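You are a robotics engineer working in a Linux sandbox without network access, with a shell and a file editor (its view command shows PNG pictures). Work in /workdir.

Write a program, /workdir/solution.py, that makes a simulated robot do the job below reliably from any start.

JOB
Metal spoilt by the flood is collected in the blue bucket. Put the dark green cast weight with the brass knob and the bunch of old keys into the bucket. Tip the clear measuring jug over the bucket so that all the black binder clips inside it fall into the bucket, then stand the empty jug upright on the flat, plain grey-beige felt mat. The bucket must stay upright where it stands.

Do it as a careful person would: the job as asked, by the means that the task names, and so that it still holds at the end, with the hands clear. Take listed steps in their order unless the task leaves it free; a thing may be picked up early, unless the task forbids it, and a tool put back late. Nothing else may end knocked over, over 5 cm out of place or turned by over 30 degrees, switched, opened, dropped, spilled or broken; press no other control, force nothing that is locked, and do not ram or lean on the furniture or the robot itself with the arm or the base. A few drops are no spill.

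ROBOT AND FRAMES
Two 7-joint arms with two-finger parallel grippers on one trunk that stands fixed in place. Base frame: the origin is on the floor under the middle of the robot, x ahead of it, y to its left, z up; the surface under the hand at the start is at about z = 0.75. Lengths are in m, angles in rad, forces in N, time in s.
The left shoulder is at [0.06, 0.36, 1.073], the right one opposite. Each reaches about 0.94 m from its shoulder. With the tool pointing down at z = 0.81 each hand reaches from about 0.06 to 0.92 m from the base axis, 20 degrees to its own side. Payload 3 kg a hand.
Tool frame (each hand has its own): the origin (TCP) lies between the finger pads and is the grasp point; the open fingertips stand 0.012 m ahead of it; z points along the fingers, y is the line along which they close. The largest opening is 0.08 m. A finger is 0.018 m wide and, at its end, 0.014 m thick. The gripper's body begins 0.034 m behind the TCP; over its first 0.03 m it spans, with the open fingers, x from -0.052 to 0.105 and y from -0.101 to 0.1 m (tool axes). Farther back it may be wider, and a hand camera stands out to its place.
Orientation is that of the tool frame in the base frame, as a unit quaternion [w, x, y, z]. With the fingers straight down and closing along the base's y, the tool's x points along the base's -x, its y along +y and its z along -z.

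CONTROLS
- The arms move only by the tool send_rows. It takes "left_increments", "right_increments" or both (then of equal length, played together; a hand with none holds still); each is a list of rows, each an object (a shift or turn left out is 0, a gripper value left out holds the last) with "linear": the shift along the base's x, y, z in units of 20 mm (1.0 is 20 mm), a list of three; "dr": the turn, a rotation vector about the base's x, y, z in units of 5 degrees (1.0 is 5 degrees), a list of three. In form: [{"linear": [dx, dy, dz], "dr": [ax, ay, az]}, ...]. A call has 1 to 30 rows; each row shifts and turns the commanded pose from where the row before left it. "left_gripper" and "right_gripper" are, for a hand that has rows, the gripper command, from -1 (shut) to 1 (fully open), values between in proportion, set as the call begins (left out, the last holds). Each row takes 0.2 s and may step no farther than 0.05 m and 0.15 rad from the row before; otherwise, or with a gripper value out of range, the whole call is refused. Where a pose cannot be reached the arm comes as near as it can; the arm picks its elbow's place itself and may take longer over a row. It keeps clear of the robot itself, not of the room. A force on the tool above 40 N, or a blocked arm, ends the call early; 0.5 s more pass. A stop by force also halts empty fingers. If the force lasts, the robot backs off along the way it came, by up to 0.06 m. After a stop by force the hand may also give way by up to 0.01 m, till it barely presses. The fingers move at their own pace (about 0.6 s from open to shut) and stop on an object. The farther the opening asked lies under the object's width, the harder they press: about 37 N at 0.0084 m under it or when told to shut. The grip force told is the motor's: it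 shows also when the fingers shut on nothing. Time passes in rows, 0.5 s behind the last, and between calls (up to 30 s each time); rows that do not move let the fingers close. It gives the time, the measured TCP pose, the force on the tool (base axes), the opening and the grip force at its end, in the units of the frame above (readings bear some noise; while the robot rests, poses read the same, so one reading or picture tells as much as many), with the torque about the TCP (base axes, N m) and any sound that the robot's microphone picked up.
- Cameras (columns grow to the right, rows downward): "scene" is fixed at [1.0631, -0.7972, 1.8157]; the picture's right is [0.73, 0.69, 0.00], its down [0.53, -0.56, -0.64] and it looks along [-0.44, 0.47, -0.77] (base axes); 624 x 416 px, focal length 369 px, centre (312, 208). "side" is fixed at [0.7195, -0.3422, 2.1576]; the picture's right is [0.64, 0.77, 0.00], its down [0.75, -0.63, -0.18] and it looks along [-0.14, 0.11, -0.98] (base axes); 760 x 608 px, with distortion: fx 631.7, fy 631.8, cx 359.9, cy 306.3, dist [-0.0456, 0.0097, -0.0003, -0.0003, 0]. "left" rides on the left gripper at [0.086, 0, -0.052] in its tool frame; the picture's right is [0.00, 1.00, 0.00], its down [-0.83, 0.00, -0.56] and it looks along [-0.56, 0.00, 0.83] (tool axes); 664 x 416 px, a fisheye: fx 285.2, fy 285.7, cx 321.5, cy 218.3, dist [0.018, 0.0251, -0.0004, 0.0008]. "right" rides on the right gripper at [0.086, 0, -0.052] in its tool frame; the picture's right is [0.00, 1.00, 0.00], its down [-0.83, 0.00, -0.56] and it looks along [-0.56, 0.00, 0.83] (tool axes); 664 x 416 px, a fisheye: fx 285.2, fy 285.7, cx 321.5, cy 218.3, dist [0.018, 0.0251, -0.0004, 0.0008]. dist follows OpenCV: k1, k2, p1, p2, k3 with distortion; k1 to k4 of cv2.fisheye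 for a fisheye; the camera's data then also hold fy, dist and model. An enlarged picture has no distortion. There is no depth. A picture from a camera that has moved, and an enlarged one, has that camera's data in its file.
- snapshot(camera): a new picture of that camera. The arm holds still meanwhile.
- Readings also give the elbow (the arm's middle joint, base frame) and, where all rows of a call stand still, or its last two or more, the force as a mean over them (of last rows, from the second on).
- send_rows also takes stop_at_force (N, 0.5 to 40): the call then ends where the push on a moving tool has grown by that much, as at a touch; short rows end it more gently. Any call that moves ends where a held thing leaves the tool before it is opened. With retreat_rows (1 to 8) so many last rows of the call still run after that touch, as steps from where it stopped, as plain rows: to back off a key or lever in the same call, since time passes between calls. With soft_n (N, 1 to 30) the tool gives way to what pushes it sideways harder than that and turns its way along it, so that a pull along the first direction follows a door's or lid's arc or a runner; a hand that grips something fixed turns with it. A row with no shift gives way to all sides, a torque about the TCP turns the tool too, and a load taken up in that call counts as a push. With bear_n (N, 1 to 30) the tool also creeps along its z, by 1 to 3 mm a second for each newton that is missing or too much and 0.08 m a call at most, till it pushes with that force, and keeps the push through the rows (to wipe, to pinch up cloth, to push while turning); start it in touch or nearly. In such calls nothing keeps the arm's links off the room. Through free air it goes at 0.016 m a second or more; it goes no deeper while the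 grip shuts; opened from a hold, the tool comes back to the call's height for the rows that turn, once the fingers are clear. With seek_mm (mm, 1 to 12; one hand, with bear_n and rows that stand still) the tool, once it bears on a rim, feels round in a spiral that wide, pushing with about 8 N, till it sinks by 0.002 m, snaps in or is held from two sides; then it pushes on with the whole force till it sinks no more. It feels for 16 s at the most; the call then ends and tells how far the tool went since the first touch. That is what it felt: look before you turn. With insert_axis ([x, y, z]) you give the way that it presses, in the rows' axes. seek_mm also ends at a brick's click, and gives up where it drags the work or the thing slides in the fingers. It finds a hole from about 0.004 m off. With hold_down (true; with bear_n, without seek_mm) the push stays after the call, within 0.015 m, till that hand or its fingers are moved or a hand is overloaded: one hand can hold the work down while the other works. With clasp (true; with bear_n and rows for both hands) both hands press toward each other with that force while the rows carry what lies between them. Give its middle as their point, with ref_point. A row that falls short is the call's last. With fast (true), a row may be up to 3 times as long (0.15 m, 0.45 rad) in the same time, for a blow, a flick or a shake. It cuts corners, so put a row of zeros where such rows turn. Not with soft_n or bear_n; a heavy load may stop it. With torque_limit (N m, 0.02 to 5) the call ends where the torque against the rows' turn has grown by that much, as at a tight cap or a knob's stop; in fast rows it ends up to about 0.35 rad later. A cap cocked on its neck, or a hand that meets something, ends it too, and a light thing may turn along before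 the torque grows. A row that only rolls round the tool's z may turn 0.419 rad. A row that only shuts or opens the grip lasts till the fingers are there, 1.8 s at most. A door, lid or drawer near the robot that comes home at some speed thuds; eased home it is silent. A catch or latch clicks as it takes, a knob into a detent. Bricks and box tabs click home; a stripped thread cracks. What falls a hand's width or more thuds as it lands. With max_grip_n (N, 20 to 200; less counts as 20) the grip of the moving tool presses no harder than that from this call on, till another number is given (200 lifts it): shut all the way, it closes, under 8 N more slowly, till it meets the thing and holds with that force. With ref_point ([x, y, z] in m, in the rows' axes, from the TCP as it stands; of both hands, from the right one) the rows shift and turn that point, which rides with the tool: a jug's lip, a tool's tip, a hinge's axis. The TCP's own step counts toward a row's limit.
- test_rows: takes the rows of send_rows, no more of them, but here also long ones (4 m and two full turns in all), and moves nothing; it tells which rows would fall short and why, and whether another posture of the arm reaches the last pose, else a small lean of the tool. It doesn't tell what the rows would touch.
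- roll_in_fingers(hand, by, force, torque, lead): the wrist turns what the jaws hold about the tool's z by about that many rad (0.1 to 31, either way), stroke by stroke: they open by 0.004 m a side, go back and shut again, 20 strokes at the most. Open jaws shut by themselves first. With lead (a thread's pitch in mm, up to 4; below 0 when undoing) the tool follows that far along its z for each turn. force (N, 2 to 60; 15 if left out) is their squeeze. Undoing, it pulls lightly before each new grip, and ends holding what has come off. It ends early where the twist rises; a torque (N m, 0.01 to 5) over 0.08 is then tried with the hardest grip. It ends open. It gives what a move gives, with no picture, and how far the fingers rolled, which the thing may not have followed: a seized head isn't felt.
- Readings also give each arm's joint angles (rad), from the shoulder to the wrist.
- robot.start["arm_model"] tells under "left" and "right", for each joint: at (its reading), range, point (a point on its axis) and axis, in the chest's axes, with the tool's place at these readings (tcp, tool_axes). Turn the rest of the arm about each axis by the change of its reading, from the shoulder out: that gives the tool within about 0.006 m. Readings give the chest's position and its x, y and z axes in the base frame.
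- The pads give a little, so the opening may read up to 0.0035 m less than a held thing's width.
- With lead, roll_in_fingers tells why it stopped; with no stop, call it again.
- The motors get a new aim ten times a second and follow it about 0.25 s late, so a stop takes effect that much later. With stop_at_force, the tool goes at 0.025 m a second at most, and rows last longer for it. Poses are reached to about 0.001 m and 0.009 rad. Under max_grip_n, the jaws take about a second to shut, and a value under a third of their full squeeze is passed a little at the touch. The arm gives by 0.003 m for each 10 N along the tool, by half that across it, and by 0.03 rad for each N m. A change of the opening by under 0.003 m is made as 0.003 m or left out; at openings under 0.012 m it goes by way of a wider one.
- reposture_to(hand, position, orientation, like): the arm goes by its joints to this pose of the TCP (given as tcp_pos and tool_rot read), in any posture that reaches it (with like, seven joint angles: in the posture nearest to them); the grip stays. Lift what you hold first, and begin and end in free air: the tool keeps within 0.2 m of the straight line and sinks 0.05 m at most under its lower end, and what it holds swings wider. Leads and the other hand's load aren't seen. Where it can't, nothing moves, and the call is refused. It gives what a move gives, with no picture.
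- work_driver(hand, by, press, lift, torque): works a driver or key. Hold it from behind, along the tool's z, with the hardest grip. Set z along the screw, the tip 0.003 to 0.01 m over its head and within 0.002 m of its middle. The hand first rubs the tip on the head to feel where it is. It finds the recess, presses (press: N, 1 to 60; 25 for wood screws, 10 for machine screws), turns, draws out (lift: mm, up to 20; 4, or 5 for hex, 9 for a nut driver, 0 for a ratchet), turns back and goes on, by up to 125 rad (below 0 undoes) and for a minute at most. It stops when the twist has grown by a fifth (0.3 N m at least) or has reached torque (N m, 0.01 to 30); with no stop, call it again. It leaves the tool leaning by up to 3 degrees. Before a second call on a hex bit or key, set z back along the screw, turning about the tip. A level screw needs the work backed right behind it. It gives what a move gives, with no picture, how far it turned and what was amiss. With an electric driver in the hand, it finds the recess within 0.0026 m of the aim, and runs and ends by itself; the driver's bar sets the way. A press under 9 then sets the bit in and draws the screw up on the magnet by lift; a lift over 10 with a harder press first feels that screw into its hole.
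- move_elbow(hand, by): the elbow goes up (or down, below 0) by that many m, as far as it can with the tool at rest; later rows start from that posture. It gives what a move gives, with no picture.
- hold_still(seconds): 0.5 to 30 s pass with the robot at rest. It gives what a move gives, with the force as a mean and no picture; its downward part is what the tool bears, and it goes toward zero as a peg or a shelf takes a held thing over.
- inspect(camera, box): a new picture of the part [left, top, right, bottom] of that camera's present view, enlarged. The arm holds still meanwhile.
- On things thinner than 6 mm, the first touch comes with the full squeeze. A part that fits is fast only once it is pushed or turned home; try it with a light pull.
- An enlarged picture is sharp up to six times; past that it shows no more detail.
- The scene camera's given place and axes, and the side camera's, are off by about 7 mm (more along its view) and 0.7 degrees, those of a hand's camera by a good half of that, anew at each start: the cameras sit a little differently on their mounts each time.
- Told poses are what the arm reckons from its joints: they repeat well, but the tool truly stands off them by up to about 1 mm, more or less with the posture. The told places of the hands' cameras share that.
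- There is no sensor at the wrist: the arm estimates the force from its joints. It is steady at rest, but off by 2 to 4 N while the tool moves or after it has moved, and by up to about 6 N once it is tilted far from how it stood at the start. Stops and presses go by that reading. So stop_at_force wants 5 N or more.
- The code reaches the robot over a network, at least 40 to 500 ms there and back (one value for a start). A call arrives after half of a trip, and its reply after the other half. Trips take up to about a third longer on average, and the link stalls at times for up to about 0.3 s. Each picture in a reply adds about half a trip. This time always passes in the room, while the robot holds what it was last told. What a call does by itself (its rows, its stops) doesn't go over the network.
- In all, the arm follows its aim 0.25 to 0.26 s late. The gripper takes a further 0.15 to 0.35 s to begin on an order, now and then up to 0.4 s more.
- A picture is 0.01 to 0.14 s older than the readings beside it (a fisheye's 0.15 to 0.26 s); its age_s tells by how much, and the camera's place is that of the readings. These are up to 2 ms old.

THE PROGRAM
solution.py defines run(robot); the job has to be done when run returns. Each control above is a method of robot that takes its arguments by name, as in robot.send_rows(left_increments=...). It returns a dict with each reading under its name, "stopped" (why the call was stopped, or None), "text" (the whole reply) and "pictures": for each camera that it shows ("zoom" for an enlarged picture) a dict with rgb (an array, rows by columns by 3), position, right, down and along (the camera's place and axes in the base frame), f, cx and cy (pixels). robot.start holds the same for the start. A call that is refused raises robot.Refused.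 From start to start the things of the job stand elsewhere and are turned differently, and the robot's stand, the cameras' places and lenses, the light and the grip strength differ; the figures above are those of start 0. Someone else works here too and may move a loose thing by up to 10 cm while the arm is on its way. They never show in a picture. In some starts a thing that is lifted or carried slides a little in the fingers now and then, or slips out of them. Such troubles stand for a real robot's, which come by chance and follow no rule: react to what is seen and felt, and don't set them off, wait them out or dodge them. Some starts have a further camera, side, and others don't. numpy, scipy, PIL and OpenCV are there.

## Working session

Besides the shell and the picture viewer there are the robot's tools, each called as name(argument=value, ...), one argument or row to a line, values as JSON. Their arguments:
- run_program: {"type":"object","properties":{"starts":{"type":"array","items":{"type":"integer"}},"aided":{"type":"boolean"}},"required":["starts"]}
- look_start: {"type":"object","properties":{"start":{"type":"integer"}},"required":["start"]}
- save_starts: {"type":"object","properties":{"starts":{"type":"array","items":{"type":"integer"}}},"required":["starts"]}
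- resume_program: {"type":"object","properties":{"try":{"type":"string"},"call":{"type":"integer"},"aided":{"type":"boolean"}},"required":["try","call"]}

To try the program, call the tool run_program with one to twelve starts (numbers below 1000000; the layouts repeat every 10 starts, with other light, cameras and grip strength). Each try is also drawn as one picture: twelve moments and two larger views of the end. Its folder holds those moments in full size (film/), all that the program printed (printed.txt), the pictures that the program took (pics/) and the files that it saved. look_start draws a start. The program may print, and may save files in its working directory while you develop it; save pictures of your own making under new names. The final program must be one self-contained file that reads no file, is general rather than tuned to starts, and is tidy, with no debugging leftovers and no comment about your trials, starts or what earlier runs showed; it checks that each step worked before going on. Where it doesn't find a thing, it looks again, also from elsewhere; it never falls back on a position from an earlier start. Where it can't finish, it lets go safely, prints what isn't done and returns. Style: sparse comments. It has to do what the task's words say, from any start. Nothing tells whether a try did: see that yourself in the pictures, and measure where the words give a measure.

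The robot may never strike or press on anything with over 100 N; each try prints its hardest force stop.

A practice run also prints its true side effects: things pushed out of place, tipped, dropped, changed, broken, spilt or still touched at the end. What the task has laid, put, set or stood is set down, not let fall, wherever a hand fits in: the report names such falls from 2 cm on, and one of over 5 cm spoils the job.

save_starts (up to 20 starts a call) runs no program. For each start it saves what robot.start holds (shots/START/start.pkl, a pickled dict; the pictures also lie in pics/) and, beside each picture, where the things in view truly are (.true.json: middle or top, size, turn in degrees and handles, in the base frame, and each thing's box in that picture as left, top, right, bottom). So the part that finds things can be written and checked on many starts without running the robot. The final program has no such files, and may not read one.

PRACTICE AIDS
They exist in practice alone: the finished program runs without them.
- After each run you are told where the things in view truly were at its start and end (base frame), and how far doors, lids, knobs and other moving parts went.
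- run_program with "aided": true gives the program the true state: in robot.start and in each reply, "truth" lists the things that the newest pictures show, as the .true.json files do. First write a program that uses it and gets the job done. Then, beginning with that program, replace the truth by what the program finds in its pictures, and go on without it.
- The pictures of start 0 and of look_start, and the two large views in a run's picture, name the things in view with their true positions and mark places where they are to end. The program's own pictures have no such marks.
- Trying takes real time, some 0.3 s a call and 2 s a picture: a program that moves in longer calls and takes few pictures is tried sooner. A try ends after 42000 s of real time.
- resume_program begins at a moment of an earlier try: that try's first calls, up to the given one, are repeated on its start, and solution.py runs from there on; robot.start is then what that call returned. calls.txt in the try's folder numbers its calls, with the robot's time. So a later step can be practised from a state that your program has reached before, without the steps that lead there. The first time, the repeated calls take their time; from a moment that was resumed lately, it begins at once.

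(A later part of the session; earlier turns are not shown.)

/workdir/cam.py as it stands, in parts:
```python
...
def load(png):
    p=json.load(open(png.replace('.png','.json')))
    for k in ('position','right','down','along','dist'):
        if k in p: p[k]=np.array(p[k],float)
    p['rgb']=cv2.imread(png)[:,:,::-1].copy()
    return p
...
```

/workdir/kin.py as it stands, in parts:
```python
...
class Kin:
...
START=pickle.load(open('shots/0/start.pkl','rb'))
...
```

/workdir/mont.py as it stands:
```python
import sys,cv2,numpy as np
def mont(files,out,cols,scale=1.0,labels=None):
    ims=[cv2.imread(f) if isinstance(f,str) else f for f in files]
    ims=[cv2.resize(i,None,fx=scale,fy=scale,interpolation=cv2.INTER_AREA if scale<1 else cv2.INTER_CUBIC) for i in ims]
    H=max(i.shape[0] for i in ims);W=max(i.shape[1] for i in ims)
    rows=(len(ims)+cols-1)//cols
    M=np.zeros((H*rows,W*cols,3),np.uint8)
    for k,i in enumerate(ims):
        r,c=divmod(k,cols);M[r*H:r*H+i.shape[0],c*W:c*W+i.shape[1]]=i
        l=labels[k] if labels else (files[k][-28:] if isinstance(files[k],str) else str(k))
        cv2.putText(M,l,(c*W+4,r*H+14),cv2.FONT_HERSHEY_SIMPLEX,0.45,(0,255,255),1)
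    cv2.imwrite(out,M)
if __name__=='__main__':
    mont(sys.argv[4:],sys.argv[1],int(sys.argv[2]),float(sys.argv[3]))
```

View /workdir/v/a.png

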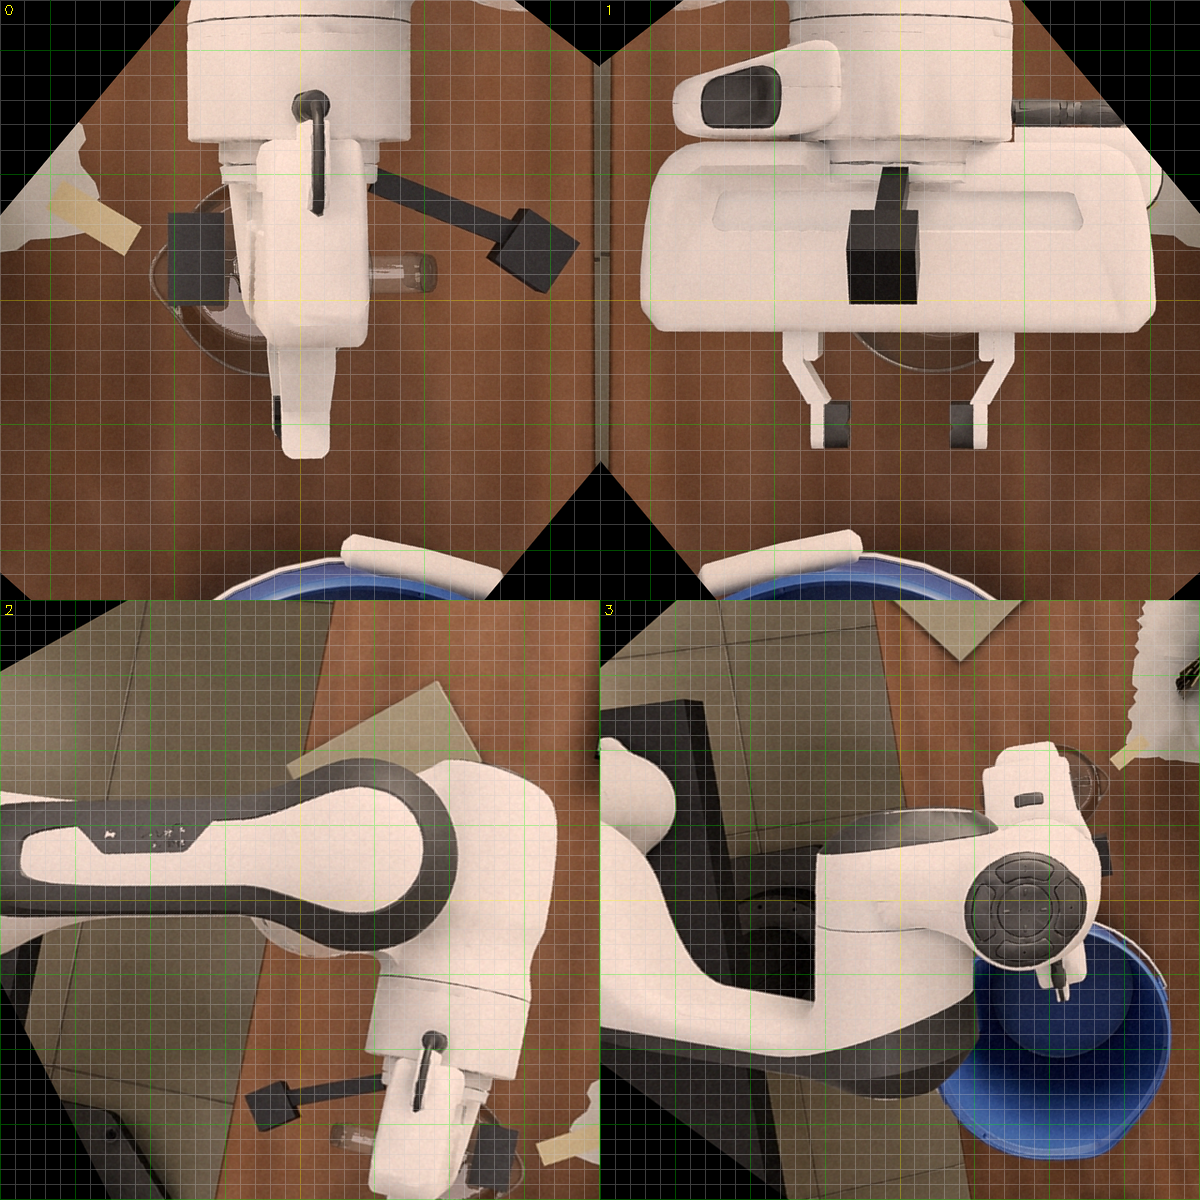

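```bash
cd /workdir; ls; cat cam.py; cat lib0.py; cat kin.py; cat tr.py
```

```text
cam.py
kin.py
lib0.py
mont.py
pics
runs
shots
solution.py
start0
t.py
t2.py
t3.py
tr.py
v
import numpy as np, cv2, json
def load(png):
    p=json.load(open(png.replace('.png','.json')))
    for k in ('position','right','down','along','dist'):
        if k in p: p[k]=np.array(p[k],float)
    p['rgb']=cv2.imread(png)[:,:,::-1].copy()
    return p
def axes(pic):
    M=np.array([pic['right'],pic['down'],pic['along']],float)
    u,_,v=np.linalg.svd(M); return u@v
def project(pic,P):
    c=(np.asarray(P,float)-pic['position'])@axes(pic).T
    x,y,z=c[...,0],c[...,1],c[...,2]
    if pic.get('model')=='fisheye':
        k=pic['dist']; r=np.hypot(x,y)+1e-12; t=np.arctan2(r,z); t2=t*t
        s=t*(1+t2*(k[0]+t2*(k[1]+t2*(k[2]+t2*k[3]))))/r
        a,b=x*s,y*s
    else:
        z=np.maximum(z,1e-6); a,b=x/z,y/z
        if pic.get('dist') is not None:
            k1,k2,p1,p2,k3=pic['dist']; r2=a*a+b*b; s=1+r2*(k1+r2*(k2+r2*k3))
            a,b=a*s+2*p1*a*b+p2*(r2+2*a*a), b*s+p1*(r2+2*b*b)+2*p2*a*b
    return np.stack([pic['f']*a+pic['cx'],pic.get('fy',pic['f'])*b+pic['cy']],-1)
def rays(pic,uv):
    uv=np.asarray(uv,float); sh=uv.shape[:-1]; uv=uv.reshape(-1,2)
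    a=(uv[:,0]-pic['cx'])/pic['f']; b=(uv[:,1]-pic['cy'])/pic.get('fy',pic['f'])
    if pic.get('model')=='fisheye':
        k=pic['dist']; d=np.hypot(a,b)+1e-12; t=d.copy()
        for _ in range(12):
            t2=t*t; t=d/(1+t2*(k[0]+t2*(k[1]+t2*(k[2]+t2*k[3]))))
        c=np.stack([a/d*np.sin(t),b/d*np.sin(t),np.cos(t)],-1)
    else:
        if pic.get('dist') is not None:
            q=cv2.undistortPoints(np.stack([a,b],-1)[:,None],np.eye(3),np.array(pic['dist']))[:,0]; a,b=q[:,0],q[:,1]
        c=np.stack([a,b,np.ones_like(a)],-1); c/=np.linalg.norm(c,axis=1,keepdims=True)
    return (c@axes(pic)).reshape(*sh,3)
def onplane(pic,uv,z):
    d=rays(pic,uv); return pic['position']+d*((z-pic['position'][2])/d[...,2])[...,None]
def rect(pic,c,half,z,res):
    n=int(round(2*half/res)); g=(np.arange(n)-(n-1)/2)*res
    X,Y=np.meshgrid(c[0]+g,c[1]+g,indexing='ij')
    uv=project(pic,np.stack([X,Y,np.full_like(X,z)],-1)).astype(np.float32)
    return cv2.remap(pic['rgb'],uv[...,0],uv[...,1],cv2.INTER_CUBIC)
def grid(im,res,step=0.01):
    im=im.copy(); n=im.shape[0]; c=(n-1)/2; ov=im.copy()
    for k in range(-40,41):
        p=int(round(c+k*step/res))
        col=(255,255,0) if k==0 else ((0,255,0) if k%5==0 else (200,200,200))
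        cv2.line(ov,(p,0),(p,n),col,1); cv2.line(ov,(0,p),(n,p),col,1)
    return cv2.addWeighted(im,0.7,ov,0.3,0)
import numpy as np, cv2, pickle
from scipy.spatial.transform import Rotation as Rot

def quat_R(q):
    return Rot.from_quat([q[1], q[2], q[3], q[0]]).as_matrix()
DOWN = np.diag([-1.0, 1.0, -1.0])
def Rz(a): return Rot.from_rotvec([0, 0, a]).as_matrix()
def Ry(a): return Rot.from_rotvec([0, a, 0]).as_matrix()
def Rx(a): return Rot.from_rotvec([a, 0, 0]).as_matrix()
class Bot:
    def __init__(s, robot):
        s.r = robot; s.last = dict(robot.start)
    def pose(s, h):
        return np.array(s.last[h + '_tcp_pos']), quat_R(s.last[h + '_tool_rot'])
    def call(s, name, **kw):
        out = getattr(s.r, name)(**kw)
        s.last.update({k: v for k, v in out.items()})
        return out
    def move(s, h, p=None, R=None, step=0.045, astep=0.13, grip=None, **kw):
        p0, R0 = s.pose(h)
        p = p0 if p is None else np.array(p, float); R = R0 if R is None else R
        rv = Rot.from_matrix(R @ R0.T).as_rotvec()
        n = max(1, int(np.ceil(max(np.linalg.norm(p - p0) / step, np.linalg.norm(rv) / astep))))
        row = {'linear': ((p - p0) / n / 0.02).tolist(), 'dr': (np.degrees(rv) / n / 5).tolist()}
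        while n > 0:
            k = min(n, 30); n -= k
            a = {h + '_increments': [row] * k}
            if grip is not None: a[h + '_gripper'] = grip
            out = s.call('send_rows', **a, **kw)
            if out['stopped']: break
        return out
import numpy as np, pickle
from scipy.spatial.transform import Rotation as Rot
from lib0 import DOWN,Rx,Ry,Rz
def rot(a,t):
    K=np.array([[0,-a[2],a[1]],[a[2],0,-a[0]],[-a[1],a[0],0]])
    return np.eye(3)+np.sin(t)*K+(1-np.cos(t))*K@K
def logR(R):
    v=np.array([R[2,1]-R[1,2],R[0,2]-R[2,0],R[1,0]-R[0,1]])/2; s=np.linalg.norm(v); c=(np.trace(R)-1)/2
    if s<1e-6: return v if c>0 else Rot.from_matrix(R).as_rotvec()
    return v/s*np.arctan2(s,c)
class Kin:
    def __init__(s,start,h):
        m=start['arm_model'][h]; c=np.array(start['chest position'])
        s.at=np.array(m['at']); s.rng=np.array(m['range']); s.pt=np.array(m['point'])+c
        s.ax=np.array(m['axis']); s.ax/=np.linalg.norm(s.ax,axis=1,keepdims=True)
        s.tcp=np.array(m['tcp'])+c; s.R=np.array(m['tool_axes']).T
    def fk(s,q):
        R=np.eye(3); t=np.zeros(3); P=[];A=[]
        for i in range(7):
            P.append(R@s.pt[i]+t); A.append(R@s.ax[i])
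            r=rot(s.ax[i],q[i]-s.at[i]); t=t+R@(s.pt[i]-r@s.pt[i]); R=R@r
        return R@s.tcp+t,R@s.R,np.array(P),np.array(A)
    def margin(s,q): return np.minimum(q-s.rng[:,0],s.rng[:,1]-q)
    def ik(s,p,R,q,it=30,null=0.0,ref=None):
        q=np.array(q,float)
        for k in range(it):
            x,Q,P,A=s.fk(q); e=np.r_[p-x,0.3*logR(R@Q.T)]
            J=np.r_[np.cross(A,x-P).T,0.3*A.T]
            Ji=J.T@np.linalg.inv(J@J.T+1e-5*np.eye(6)); dq=Ji@e
            if null and k<it-4:
                lo=np.maximum(0,0.6-(q-s.rng[:,0])); hi=np.maximum(0,0.6-(s.rng[:,1]-q))
                g=lo**2-hi**2
                if ref is not None: g=g+0.05*(ref-q)*[0,0,1,0,0,0,0]
                dq+=null*(np.eye(7)-Ji@J)@g
            elif np.linalg.norm(e)<1e-5: break
            m=np.abs(dq).max()
            q=np.clip(q+dq*min(1,0.3/max(m,1e-9)),s.rng[:,0],s.rng[:,1])
        x,Q,P,A=s.fk(q)
        return q,np.linalg.norm(np.r_[p-x,0.3*logR(R@Q.T)])
START=pickle.load(open('shots/0/start.pkl','rb'))
from tr import truth
def layout(s):
    return {t['name']:t for t in truth(s).values()}
import json,glob,sys,pickle
def truth(s):
    th={}
    for f in sorted(glob.glob(f'shots/{s}/pics/*.true.json')):
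        for t in json.load(open(f))['things']:
            th[(t['name'],tuple(t['centre']))]=t
    return th
if __name__=='__main__':
  for s in sys.argv[1:]:
    st=pickle.load(open(f'shots/{s}/start.pkl','rb'))
    print('==',s,list(st['pictures']),st['left_tcp_pos'],st['right_tcp_pos'],st['chest position'], st['pictures']['scene']['position'],st['pictures']['scene']['rgb'].shape,st['pictures']['left']['rgb'].shape,st['pictures']['left'].get('model'))
    for k,t in sorted(truth(s).items()):
        print('  ',t['name'],t['centre'],t.get('size'),t.get('yaw'),t.get('tilt'),t.get('foot_top_z'),t.get('handles'),t.get('now',''))
```

```bash
cd /workdir; ls runs; cat runs/010_start*/solution.py | head -150; echo ------; cat runs/004_start0/solution.py
```

```text
002_start0
003_start0
004_start0
005_start0
006_start0
007_start0
008_start10
008_start20
009_start0
009_start10
009_start11
009_start13
009_start17
009_start20
010_start0
010_start11
010_start13
010_start17
011_start11
011_start13
011_start23
011_start28
012_start0
import numpy as np, cv2, pickle
from scipy.spatial.transform import Rotation as Rot

def quat_R(q):
    return Rot.from_quat([q[1], q[2], q[3], q[0]]).as_matrix()
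DOWN = np.diag([-1.0, 1.0, -1.0])
def Rz(a): return Rot.from_rotvec([0, 0, a]).as_matrix()
def Ry(a): return Rot.from_rotvec([0, a, 0]).as_matrix()
def Rx(a): return Rot.from_rotvec([a, 0, 0]).as_matrix()
class Bot:
    def __init__(s, robot):
        s.r = robot; s.last = dict(robot.start)
    def pose(s, h):
        return np.array(s.last[h + '_tcp_pos']), quat_R(s.last[h + '_tool_rot'])
    def call(s, name, **kw):
        out = getattr(s.r, name)(**kw)
        s.last.update({k: v for k, v in out.items()})
        return out
    def move(s, h, p=None, R=None, step=0.045, astep=0.13, grip=None, **kw):
        p0, R0 = s.pose(h)
        p = p0 if p is None else np.array(p, float); R = R0 if R is None else R
        rv = Rot.from_matrix(R @ R0.T).as_rotvec()
        n = max(1, int(np.ceil(max(np.linalg.norm(p - p0) / step, np.linalg.norm(rv) / astep))))
        row = {'linear': ((p - p0) / n / 0.02).tolist(), 'dr': (np.degrees(rv) / n / 5).tolist()}
        while n > 0:
            k = min(n, 30); n -= k
            a = {h + '_increments': [row] * k}
            if grip is not None: a[h + '_gripper'] = grip
            out = s.call('send_rows', **a, **kw)
            if out['stopped']: break
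        return out
def tk(b,name):
    l=[t for t in b.last['truth'] if t['name']==name]
    return l[0] if l else None
def rel(b,h,name):
    t=tk(b,name); p,R=b.pose(h)
    return '%s t%d w%.1f%s'%(np.round((np.array(t['centre'])-p)@R*1000).astype(int),t['tilt'],1000*b.last[h+'_gripper_width'],' STOP@%.3f '%p[2]+b.last['stopped'][11:60] if b.last['stopped'] else '')

def cyc(b,h,name,p,R,side,op=1):
    b.move(h,p-.05*R[:,2]+[0,0,.1],R,grip=op); b.move(h,p-.05*R[:,2],R)
    t0=rel(b,h,name); o=b.move(h,p,R,step=.02,stop_at_force=8); st=o['stopped']
    b.call('send_rows',**{h+'_increments':[{}],h+'_gripper':-1}); s=[rel(b,h,name)]; q=b.last[h+'_joint angles']
    if h=='right' and b.first: b.call('snapshot',camera='right'); b.call('snapshot',camera='scene'); b.first=False
    for dp in ([0,0,.03],[0,0,.1],[0,0,.3],[-.05,side*.1,.3],[0,0,.3],[0,0,.02]):
        if b.last[h+'_gripper_width']<.002: break
        o=b.move(h,p+dp,R); r=rel(b,h,name)
        s.append(r)
        if o['stopped']: break
    else:
        b.move(h,p+[0,0,.001],R)
    b.call('send_rows',**{h+'_increments':[{}],h+'_gripper':op}); b.move(h,b.pose(h)[0]-.05*R[:,2],R)
    print(name[:5],'%.0fs'%b.last['time_s'],st and 'TOUCH',s[0],'->',s[-1], len(s))
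def run(robot):
    b = Bot(robot); d=np.radians; b.first=True
    for z in (.79,.772,.79,.772):
        w=tk(b,'bench weight')
        b.move('left',[*w['centre'][:2],.9]); b.move('left',[*w['centre'][:2],.87])
        w=tk(b,'bench weight')
        if w is None or w['tilt']>5: print('weight',w); break
        y=(w['yaw']+90)%180-90
        cyc(b,'left','bench weight',np.array([*w['centre'][:2],z]),Rz(d(y))@DOWN,1)
    b.move('left',[.45,.5,1.2])
    for i in range(4):
        j=tk(b,'measuring jug')
        if j is None or j['tilt']>5: print('jug',j); break
        Q=Rz(d(j['yaw']+180))
        cyc(b,'right','measuring jug',np.array([*j['centre'][:2],.887])+Q@[.015-.076,0,0],Q@Rz(d(-15))@Rx(d(90))@DOWN,-1,op=0)
import numpy as np, cv2, pickle
from scipy.spatial.transform import Rotation as Rot

def quat_R(q):
    return Rot.from_quat([q[1], q[2], q[3], q[0]]).as_matrix()
DOWN = np.diag([-1.0, 1.0, -1.0])
def Rz(a): return Rot.from_rotvec([0, 0, a]).as_matrix()
def Ry(a): return Rot.from_rotvec([0, a, 0]).as_matrix()
def Rx(a): return Rot.from_rotvec([a, 0, 0]).as_matrix()
class Bot:
    def __init__(s, robot):
        s.r = robot; s.last = dict(robot.start)
    def pose(s, h):
        return np.array(s.last[h + '_tcp_pos']), quat_R(s.last[h + '_tool_rot'])
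    def call(s, name, **kw):
        out = getattr(s.r, name)(**kw)
        s.last.update({k: v for k, v in out.items()})
        return out
    def move(s, h, p=None, R=None, step=0.045, astep=0.13, grip=None, **kw):
        p0, R0 = s.pose(h)
        p = p0 if p is None else np.array(p, float); R = R0 if R is None else R
        rv = Rot.from_matrix(R @ R0.T).as_rotvec()
        n = max(1, int(np.ceil(max(np.linalg.norm(p - p0) / step, np.linalg.norm(rv) / astep))))
        row = {'linear': ((p - p0) / n / 0.02).tolist(), 'dr': (np.degrees(rv) / n / 5).tolist()}
        while n > 0:
            k = min(n, 30); n -= k
            a = {h + '_increments': [row] * k}
            if grip is not None: a[h + '_gripper'] = grip
            out = s.call('send_rows', **a, **kw)
            if out['stopped']: break
        return out
def tk(b,name):
    l=[t for t in b.last['truth'] if t['name']==name]
    return l[0] if l else None
def rel(b,h,name):
    t=tk(b,name); p,R=b.pose(h)
    return '%s t%d w%.1f%s'%(np.round((np.array(t['centre'])-p)@R*1000).astype(int),t['tilt'],1000*b.last[h+'_gripper_width'],' STOP@%.3f '%p[2]+b.last['stopped'][11:60] if b.last['stopped'] else '')

def cyc(b,h,name,p,R,side,op=1):
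    b.move(h,p-.05*R[:,2]+[0,0,.1],R,grip=op); b.move(h,p-.05*R[:,2],R)
    t0=rel(b,h,name); o=b.move(h,p,R,step=.02,stop_at_force=8); st=o['stopped']
    b.call('send_rows',**{h+'_increments':[{}],h+'_gripper':-1}); s=[rel(b,h,name)]; q=b.last[h+'_joint angles']
    if h=='right' and b.first: b.call('snapshot',camera='right'); b.call('snapshot',camera='scene'); b.first=False
    for dp in ([0,0,.03],[0,0,.1],[0,0,.3],[-.05,side*.1,.3],[0,0,.3],[0,0,.02]):
        if b.last[h+'_gripper_width']<.002: break
        o=b.move(h,p+dp,R); r=rel(b,h,name)
        s.append(r)
        if o['stopped']: break
    else:
        b.move(h,p+[0,0,.001],R)
    b.call('send_rows',**{h+'_increments':[{}],h+'_gripper':op}); b.move(h,b.pose(h)[0]-.05*R[:,2],R)
    print(name[:5],'%.0fs'%b.last['time_s'],st and 'TOUCH',s[0],'->',s[-1], len(s))
def run(robot):
    b = Bot(robot); d=np.radians; b.first=True
    for z in (.79,.772,.79,.772):
        w=tk(b,'bench weight')
        b.move('left',[*w['centre'][:2],.9]); b.move('left',[*w['centre'][:2],.87])
        w=tk(b,'bench weight')
        if w is None or w['tilt']>5: print('weight',w); break
        y=(w['yaw']+90)%180-90
        cyc(b,'left','bench weight',np.array([*w['centre'][:2],z]),Rz(d(y))@DOWN,1)
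    b.move('left',[.45,.5,1.2])
    for i in range(4):
        j=tk(b,'measuring jug')
        if j is None or j['tilt']>5: print('jug',j); break
        Q=Rz(d(j['yaw']+180))
        cyc(b,'right','measuring jug',np.array([*j['centre'][:2],.887])+Q@[.015-.076,0,0],Q@Rz(d(-15))@Rx(d(90))@DOWN,-1,op=0)
import numpy as np, cv2, pickle
from scipy.spatial.transform import Rotation as Rot

def quat_R(q):
    return Rot.from_quat([q[1], q[2], q[3], q[0]]).as_matrix()
DOWN = np.diag([-1.0, 1.0, -1.0])
def Rz(a): return Rot.from_rotvec([0, 0, a]).as_matrix()
def Ry(a): return Rot.from_rotvec([0, a, 0]).as_matrix()
def Rx(a): return Rot.from_rotvec([a, 0, 0]).as_matrix()
class Bot:
    def __init__(s, robot):
        s.r = robot; s.last = dict(robot.start)
    def pose(s, h):
        return np.array(s.last[h + '_tcp_pos']), quat_R(s.last[h + '_tool_rot'])
    def call(s, name, **kw):
        out = getattr(s.r, name)(**kw)
------
import numpy as np, cv2, pickle
from scipy.spatial.transform import Rotation as Rot

def quat_R(q):
    return Rot.from_quat([q[1], q[2], q[3], q[0]]).as_matrix()
DOWN = np.diag([-1.0, 1.0, -1.0])
def Rz(a): return Rot.from_rotvec([0, 0, a]).as_matrix()
def Ry(a): return Rot.from_rotvec([0, a, 0]).as_matrix()
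def Rx(a): return Rot.from_rotvec([a, 0, 0]).as_matrix()
class Bot:
    def __init__(s, robot):
        s.r = robot; s.last = dict(robot.start)
    def pose(s, h):
        return np.array(s.last[h + '_tcp_pos']), quat_R(s.last[h + '_tool_rot'])
    def call(s, name, **kw):
        out = getattr(s.r, name)(**kw)
        s.last.update({k: v for k, v in out.items()})
        return out
    def move(s, h, p=None, R=None, step=0.045, astep=0.13, grip=None, **kw):
        p0, R0 = s.pose(h)
        p = p0 if p is None else np.array(p, float); R = R0 if R is None else R
        rv = Rot.from_matrix(R @ R0.T).as_rotvec()
        n = max(1, int(np.ceil(max(np.linalg.norm(p - p0) / step, np.linalg.norm(rv) / astep))))
        row = {'linear': ((p - p0) / n / 0.02).tolist(), 'dr': (np.degrees(rv) / n / 5).tolist()}
        while n > 0:
            k = min(n, 30); n -= k
            a = {h + '_increments': [row] * k}
            if grip is not None: a[h + '_gripper'] = grip
            out = s.call('send_rows', **a, **kw)
            if out['stopped']: break
        return out
def zoom(b, cam, P, half):
    pic = b.r.start['pictures'][cam]
    c = (np.array(P) - pic['position']) @ np.array([pic['right'], pic['down'], pic['along']]).T
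    u, v = pic['f'] * c[:2] / c[2] + [pic['cx'], pic['cy']]; r = half * pic['f'] / c[2]
    H, W = pic['rgb'].shape[:2]
    return b.call('inspect', camera=cam, box=[int(max(0,u - 1.4*r)), int(max(0,v - r)), int(min(W,u + 1.4*r)), int(min(H,v + r))])
def st(b, h, tag):
    l = b.last
    print(tag, l['stopped'], l[h+'_tcp_pos'], 'F', l[h+'_force'], 'M', l[h+'_moment'], 'w', l[h+'_gripper_width'], l[h+'_finger_force'], l[h+'_joint angles'], [x for x in l['text'].split('\n') if not x.startswith(('left','right','chest','time'))])
def run(robot):
    b = Bot(robot); d=np.radians
    T = {t['name']: t for t in robot.start['truth']}
    B = np.array(T['bucket']['centre']); J = np.array(T['measuring jug']['centre']); J=np.array([J[0]+.015,J[1],.75]); M=np.array(T['pressing felt']['centre'])
    b.move('left',[0.45,0.5,1.25])
    Rt=Ry(-d(20))@DOWN; pt=np.array([-0.092,0,0.128])
    b.move('right', J+pt+[0,0,.15], Rt); st(b,'right','above')
    b.call('snapshot', camera='right')
    b.move('right', J+pt-0.06*Rt[:,2], Rt); st(b,'right','above')
    b.call('snapshot', camera='right')
    b.move('right', J+pt, Rt, stop_at_force=8); st(b,'right','at')
    b.call('send_rows', right_increments=[{}], right_gripper=-1); st(b,'right','grip')
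    b.call('snapshot', camera='right')
    zoom(b,'scene',J+[0,0,.1],.13)
    b.move('right', J+pt+[0,0,.3], Rt); st(b,'right','up')
    b.call('snapshot', camera='right'); print([t for t in b.last['truth'] if 'jug' in t['name']])
    az=np.arctan2(B[1]+.36,B[0]-.06); sig=d(-70); yaw=az-d(12)
    lip=np.array([0.062*np.cos(sig),0.062*np.sin(sig),0.145])
    def pose(t):
        Rj=Rz(yaw+sig)@Ry(d(t))@Rz(-sig)
        z=1.19-0.12*min(1,t/100)
        return np.array([B[0],B[1],z])+Rj@(pt-lip),Rj@Rt
    b.move('right', J+pt+[0,0,.3], Rt)
    b.move('right', J+pt+[0,0,.31], Rt)
    b.move('right', *pose(0)); st(b,'right','over')
    for t in (30,60,80,100,110,120,130,140):
        b.move('right', *pose(t)); st(b,'right','t%d'%t)
        if t>=100:
            b.call('snapshot', camera='right'); print([(x['name'],x['centre'],x['tilt']) for x in b.last['truth'] if 'jug' in x['name'] or 'clip' in x['name']])
        if t in (100,140): zoom(b,'scene',[B[0],B[1]-.05,1.05],.28); zoom(b,'side',[B[0],B[1]-.05,1.05],.28)
    for t in (110,80,40,0):
        b.move('right', *pose(t)); st(b,'right','t%d'%t)
    P=np.array([M[0],M[1],0.755]); Rj=Rz(0.0)
    b.move('right', P+Rj@pt+[0,0,.3], Rj@Rt); st(b,'right','mat')
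    b.move('right', P+Rj@pt+[0,0,.03], Rj@Rt); st(b,'right','mat')
    b.call('send_rows', right_increments=[{}], right_gripper=1); st(b,'right','open')
    b.move('right', P+Rj@pt+[0,0,.3], Rj@Rt); st(b,'right','mat')
```

View /workdir/start0/pics/000_scene.png

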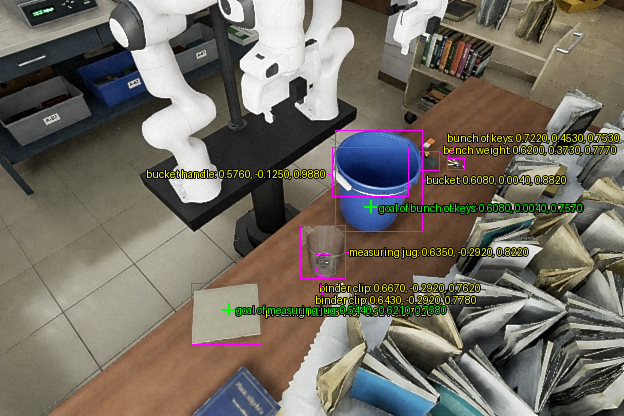

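```bash
cd /workdir; ls shots/0 shots/0/pics runs/010_start0 runs/010_start0/pics; python3 -c "
import json,glob
for f in sorted(glob.glob('shots/0/pics/*.true.json')):
    d=json.load(open(f)); print(f,[ (t['name']) for t in d['things']])
d=json.load(open(glob.glob('shots/0/pics/*side.true.json')[0]))
for t in d['things']: print(t)
"; python3 mont.py v/a.png 2 1 shots/0/pics/*left.png shots/0/pics/*right.png shots/3/pics/*left.png shots/3/pics/*right.png
```

```text
runs/010_start0:
calls.txt
film
film.png
pics
printed.txt
solution.py

runs/010_start0/pics:
000_left.json
000_left.png
000_right.json
000_right.png
000_scene.json
000_scene.png
000_side.json
000_side.png
069_right.json
069_right.png
070_scene.json
070_scene.png

shots/0:
pics
start.pkl

shots/0/pics:
000_left.json
000_left.png
000_left.true.json
000_right.json
000_right.png
000_right.true.json
000_scene.json
000_scene.png
000_scene.true.json
000_side.json
000_side.png
000_side.true.json
shots/0/pics/000_left.true.json ['bench weight', 'bucket', 'bunch of keys', 'measuring jug', 'binder clip', 'binder clip', 'pressing felt', 'bucket handle']
shots/0/pics/000_right.true.json ['bench weight', 'bucket', 'bunch of keys', 'measuring jug', 'binder clip', 'binder clip', 'pressing felt', 'bucket handle']
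shots/0/pics/000_scene.true.json ['bench weight', 'bucket', 'bunch of keys', 'measuring jug', 'binder clip', 'binder clip', 'pressing felt', 'bucket handle']
shots/0/pics/000_side.true.json ['bench weight', 'bucket', 'bunch of keys', 'measuring jug', 'binder clip', 'binder clip', 'pressing felt', 'bucket handle']
{'name': 'bench weight', 'centre': [0.62, 0.373, 0.777], 'size': [0.1, 0.055, 0.054], 'yaw': 7.0, 'tilt': 0, 'foot_top_z': [0.75, 0.804], 'handles': [[0.62, 0.373, 0.799]], 'box': [542, 163, 591, 208]}
{'name': 'bucket', 'centre': [0.608, 0.004, 0.882], 'size': [0.28, 0.276, 0.265], 'yaw': -14.0, 'tilt': 0, 'foot_top_z': [0.75, 1.015], 'box': [387, 183, 537, 331]}
{'name': 'bunch of keys', 'centre': [0.722, 0.453, 0.753], 'size': [0.07, 0.064, 0.007], 'yaw': -178.0, 'tilt': 0, 'foot_top_z': [0.75, 0.757], 'box': [603, 183, 633, 210]}
{'name': 'measuring jug', 'centre': [0.635, -0.292, 0.822], 'size': [0.173, 0.12, 0.145], 'yaw': 180.0, 'tilt': 0, 'foot_top_z': [0.75, 0.895], 'handles': [[0.555, -0.292, 0.83]], 'box': [321, 338, 386, 408]}
{'name': 'binder clip', 'centre': [0.667, -0.292, 0.762], 'size': [0.032, 0.053, 0.017], 'yaw': -90.0, 'tilt': 0, 'foot_top_z': [0.754, 0.771], 'box': [348, 375, 370, 398]}
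{'name': 'binder clip', 'centre': [0.643, -0.292, 0.778], 'size': [0.032, 0.053, 0.017], 'yaw': -90.0, 'tilt': 41, 'foot_top_z': [0.754, 0.801], 'box': [342, 367, 362, 388]}
{'name': 'pressing felt', 'centre': [0.544, -0.621, 0.752], 'size': [0.2, 0.17, 0.005], 'yaw': 52.0, 'tilt': 0, 'foot_top_z': [0.75, 0.755], 'box': [162, 401, 256, 485]}
{'name': 'bucket handle', 'centre': [0.576, -0.125, 0.988], 'handles': [[0.573, -0.138, 0.987]], 'moves': 'turns', 'axis': [0.97, -0.24, 0.0], 'pivot': [0.608, 0.004, 0.995], 'now': 93.0, 'shut_open': [93.0, -93.0], 'box': [378, 189, 498, 334]}
```

View /workdir/v/a.png

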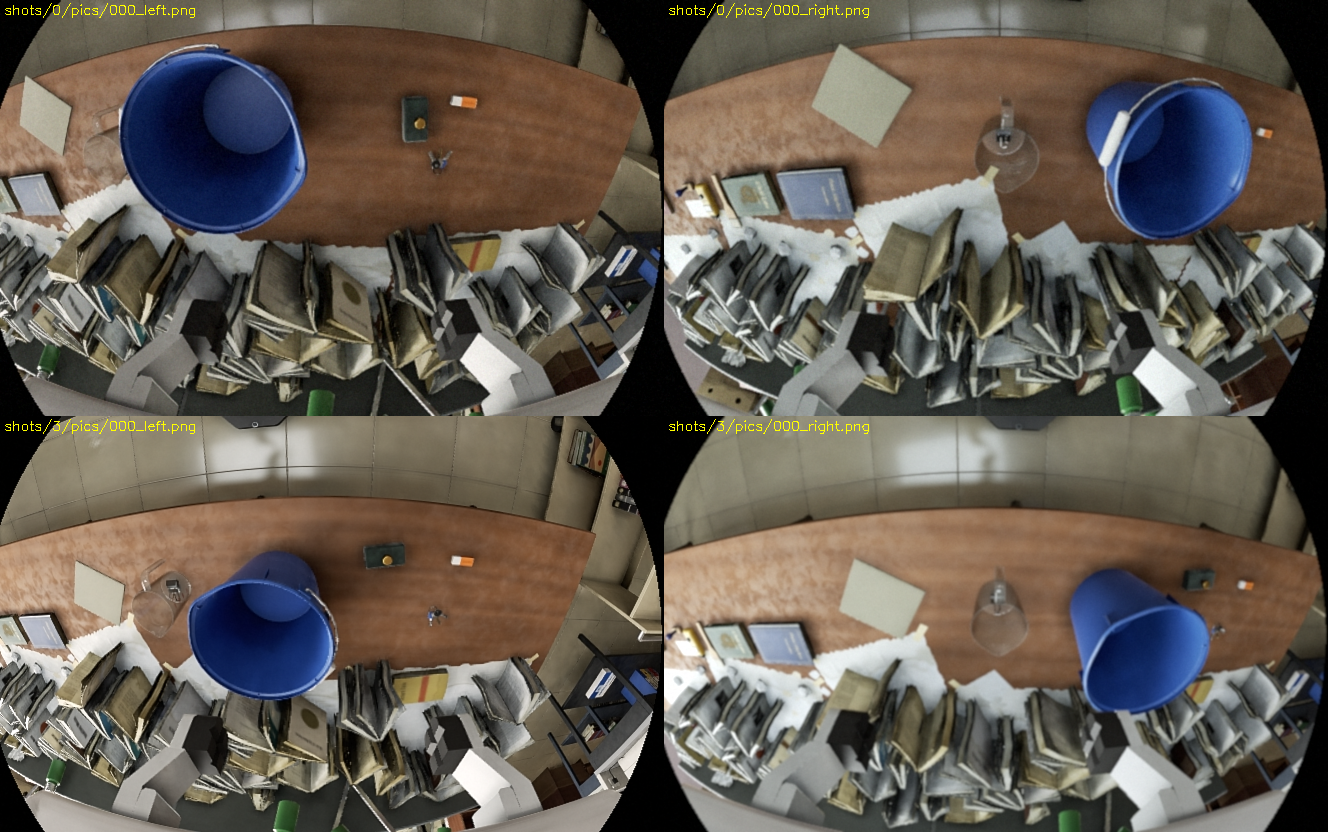

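```bash
cd /workdir; python3 mont.py v/a.png 2 1.2 runs/010_start0/pics/069_right.png runs/010_start0/pics/070_scene.png; python3 -c "
from kin import *
for h in ('left','right'):
    k=Kin(START,h); print(k.rng.round(3).tolist())
"; cat runs/010_start*/printed.txt | grep measu
```

```text
[[-2.862, 2.862], [-1.728, 1.728], [-2.862, 2.862], [0.105, 3.037], [-2.862, 2.862], [-0.576, 3.124], [-3.648, 2.077]]
[[-2.862, 2.862], [-1.728, 1.728], [-2.862, 2.862], [0.105, 3.037], [-2.862, 2.862], [-0.576, 3.124], [-3.648, 2.077]]
measu 95s None [-56 -63  15] t2 w11.2 -> [-56 -62  13] t0 w10.1 7
measu 114s None [-57 -63  16] t2 w11.5 -> [-53 -66  14] t5 w11.2 7
measu 132s None [-57 -63  15] t2 w11.5 -> [-54 -66  13] t5 w11.2 7
measu 150s None [-57 -63  15] t2 w11.2 -> [-56 -60  13] t1 w9.7 7
measu 108s None [-57 -63  16] t2 w10.7 -> [-56 -63  14] t2 w10.4 7
measu 126s None [-57 -63  14] t2 w10.7 -> [-57 -60  11] t1 w9.6 7
measu 145s None [-57 -63  15] t2 w11.1 -> [-56 -63  12] t2 w10.4 7
measu 164s None [-56 -63  15] t2 w10.7 -> [-56 -63  13] t2 w10.4 7
measu 93s None [-57 -63  16] t2 w11.8 -> [  3 -91  14] t55 w14.0 STOP@0.933 row 7 (right hand): the force on the tool passed  7
jug {'name': 'measuring jug', 'centre': [0.622, -0.154, 0.837], 'size': [0.173, 0.12, 0.145], 'yaw': -160.0, 'tilt': 65, 'foot_top_z': [0.72, 0.955], 'handles': [[0.595, -0.166, 0.912]]}
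measu 105s None [-55 -63  15] t2 w10.9 -> [-55 -64  14] t4 w10.8 7
measu 125s None [-56 -63  16] t2 w10.7 -> [-55 -64  15] t3 w10.7 7
measu 147s None [-57 -63  15] t2 w11.2 -> [-55 -65  14] t4 w10.9 7
measu 168s None [-56 -63  15] t2 w10.9 -> [-58 -60  13] t2 w9.7 7
```

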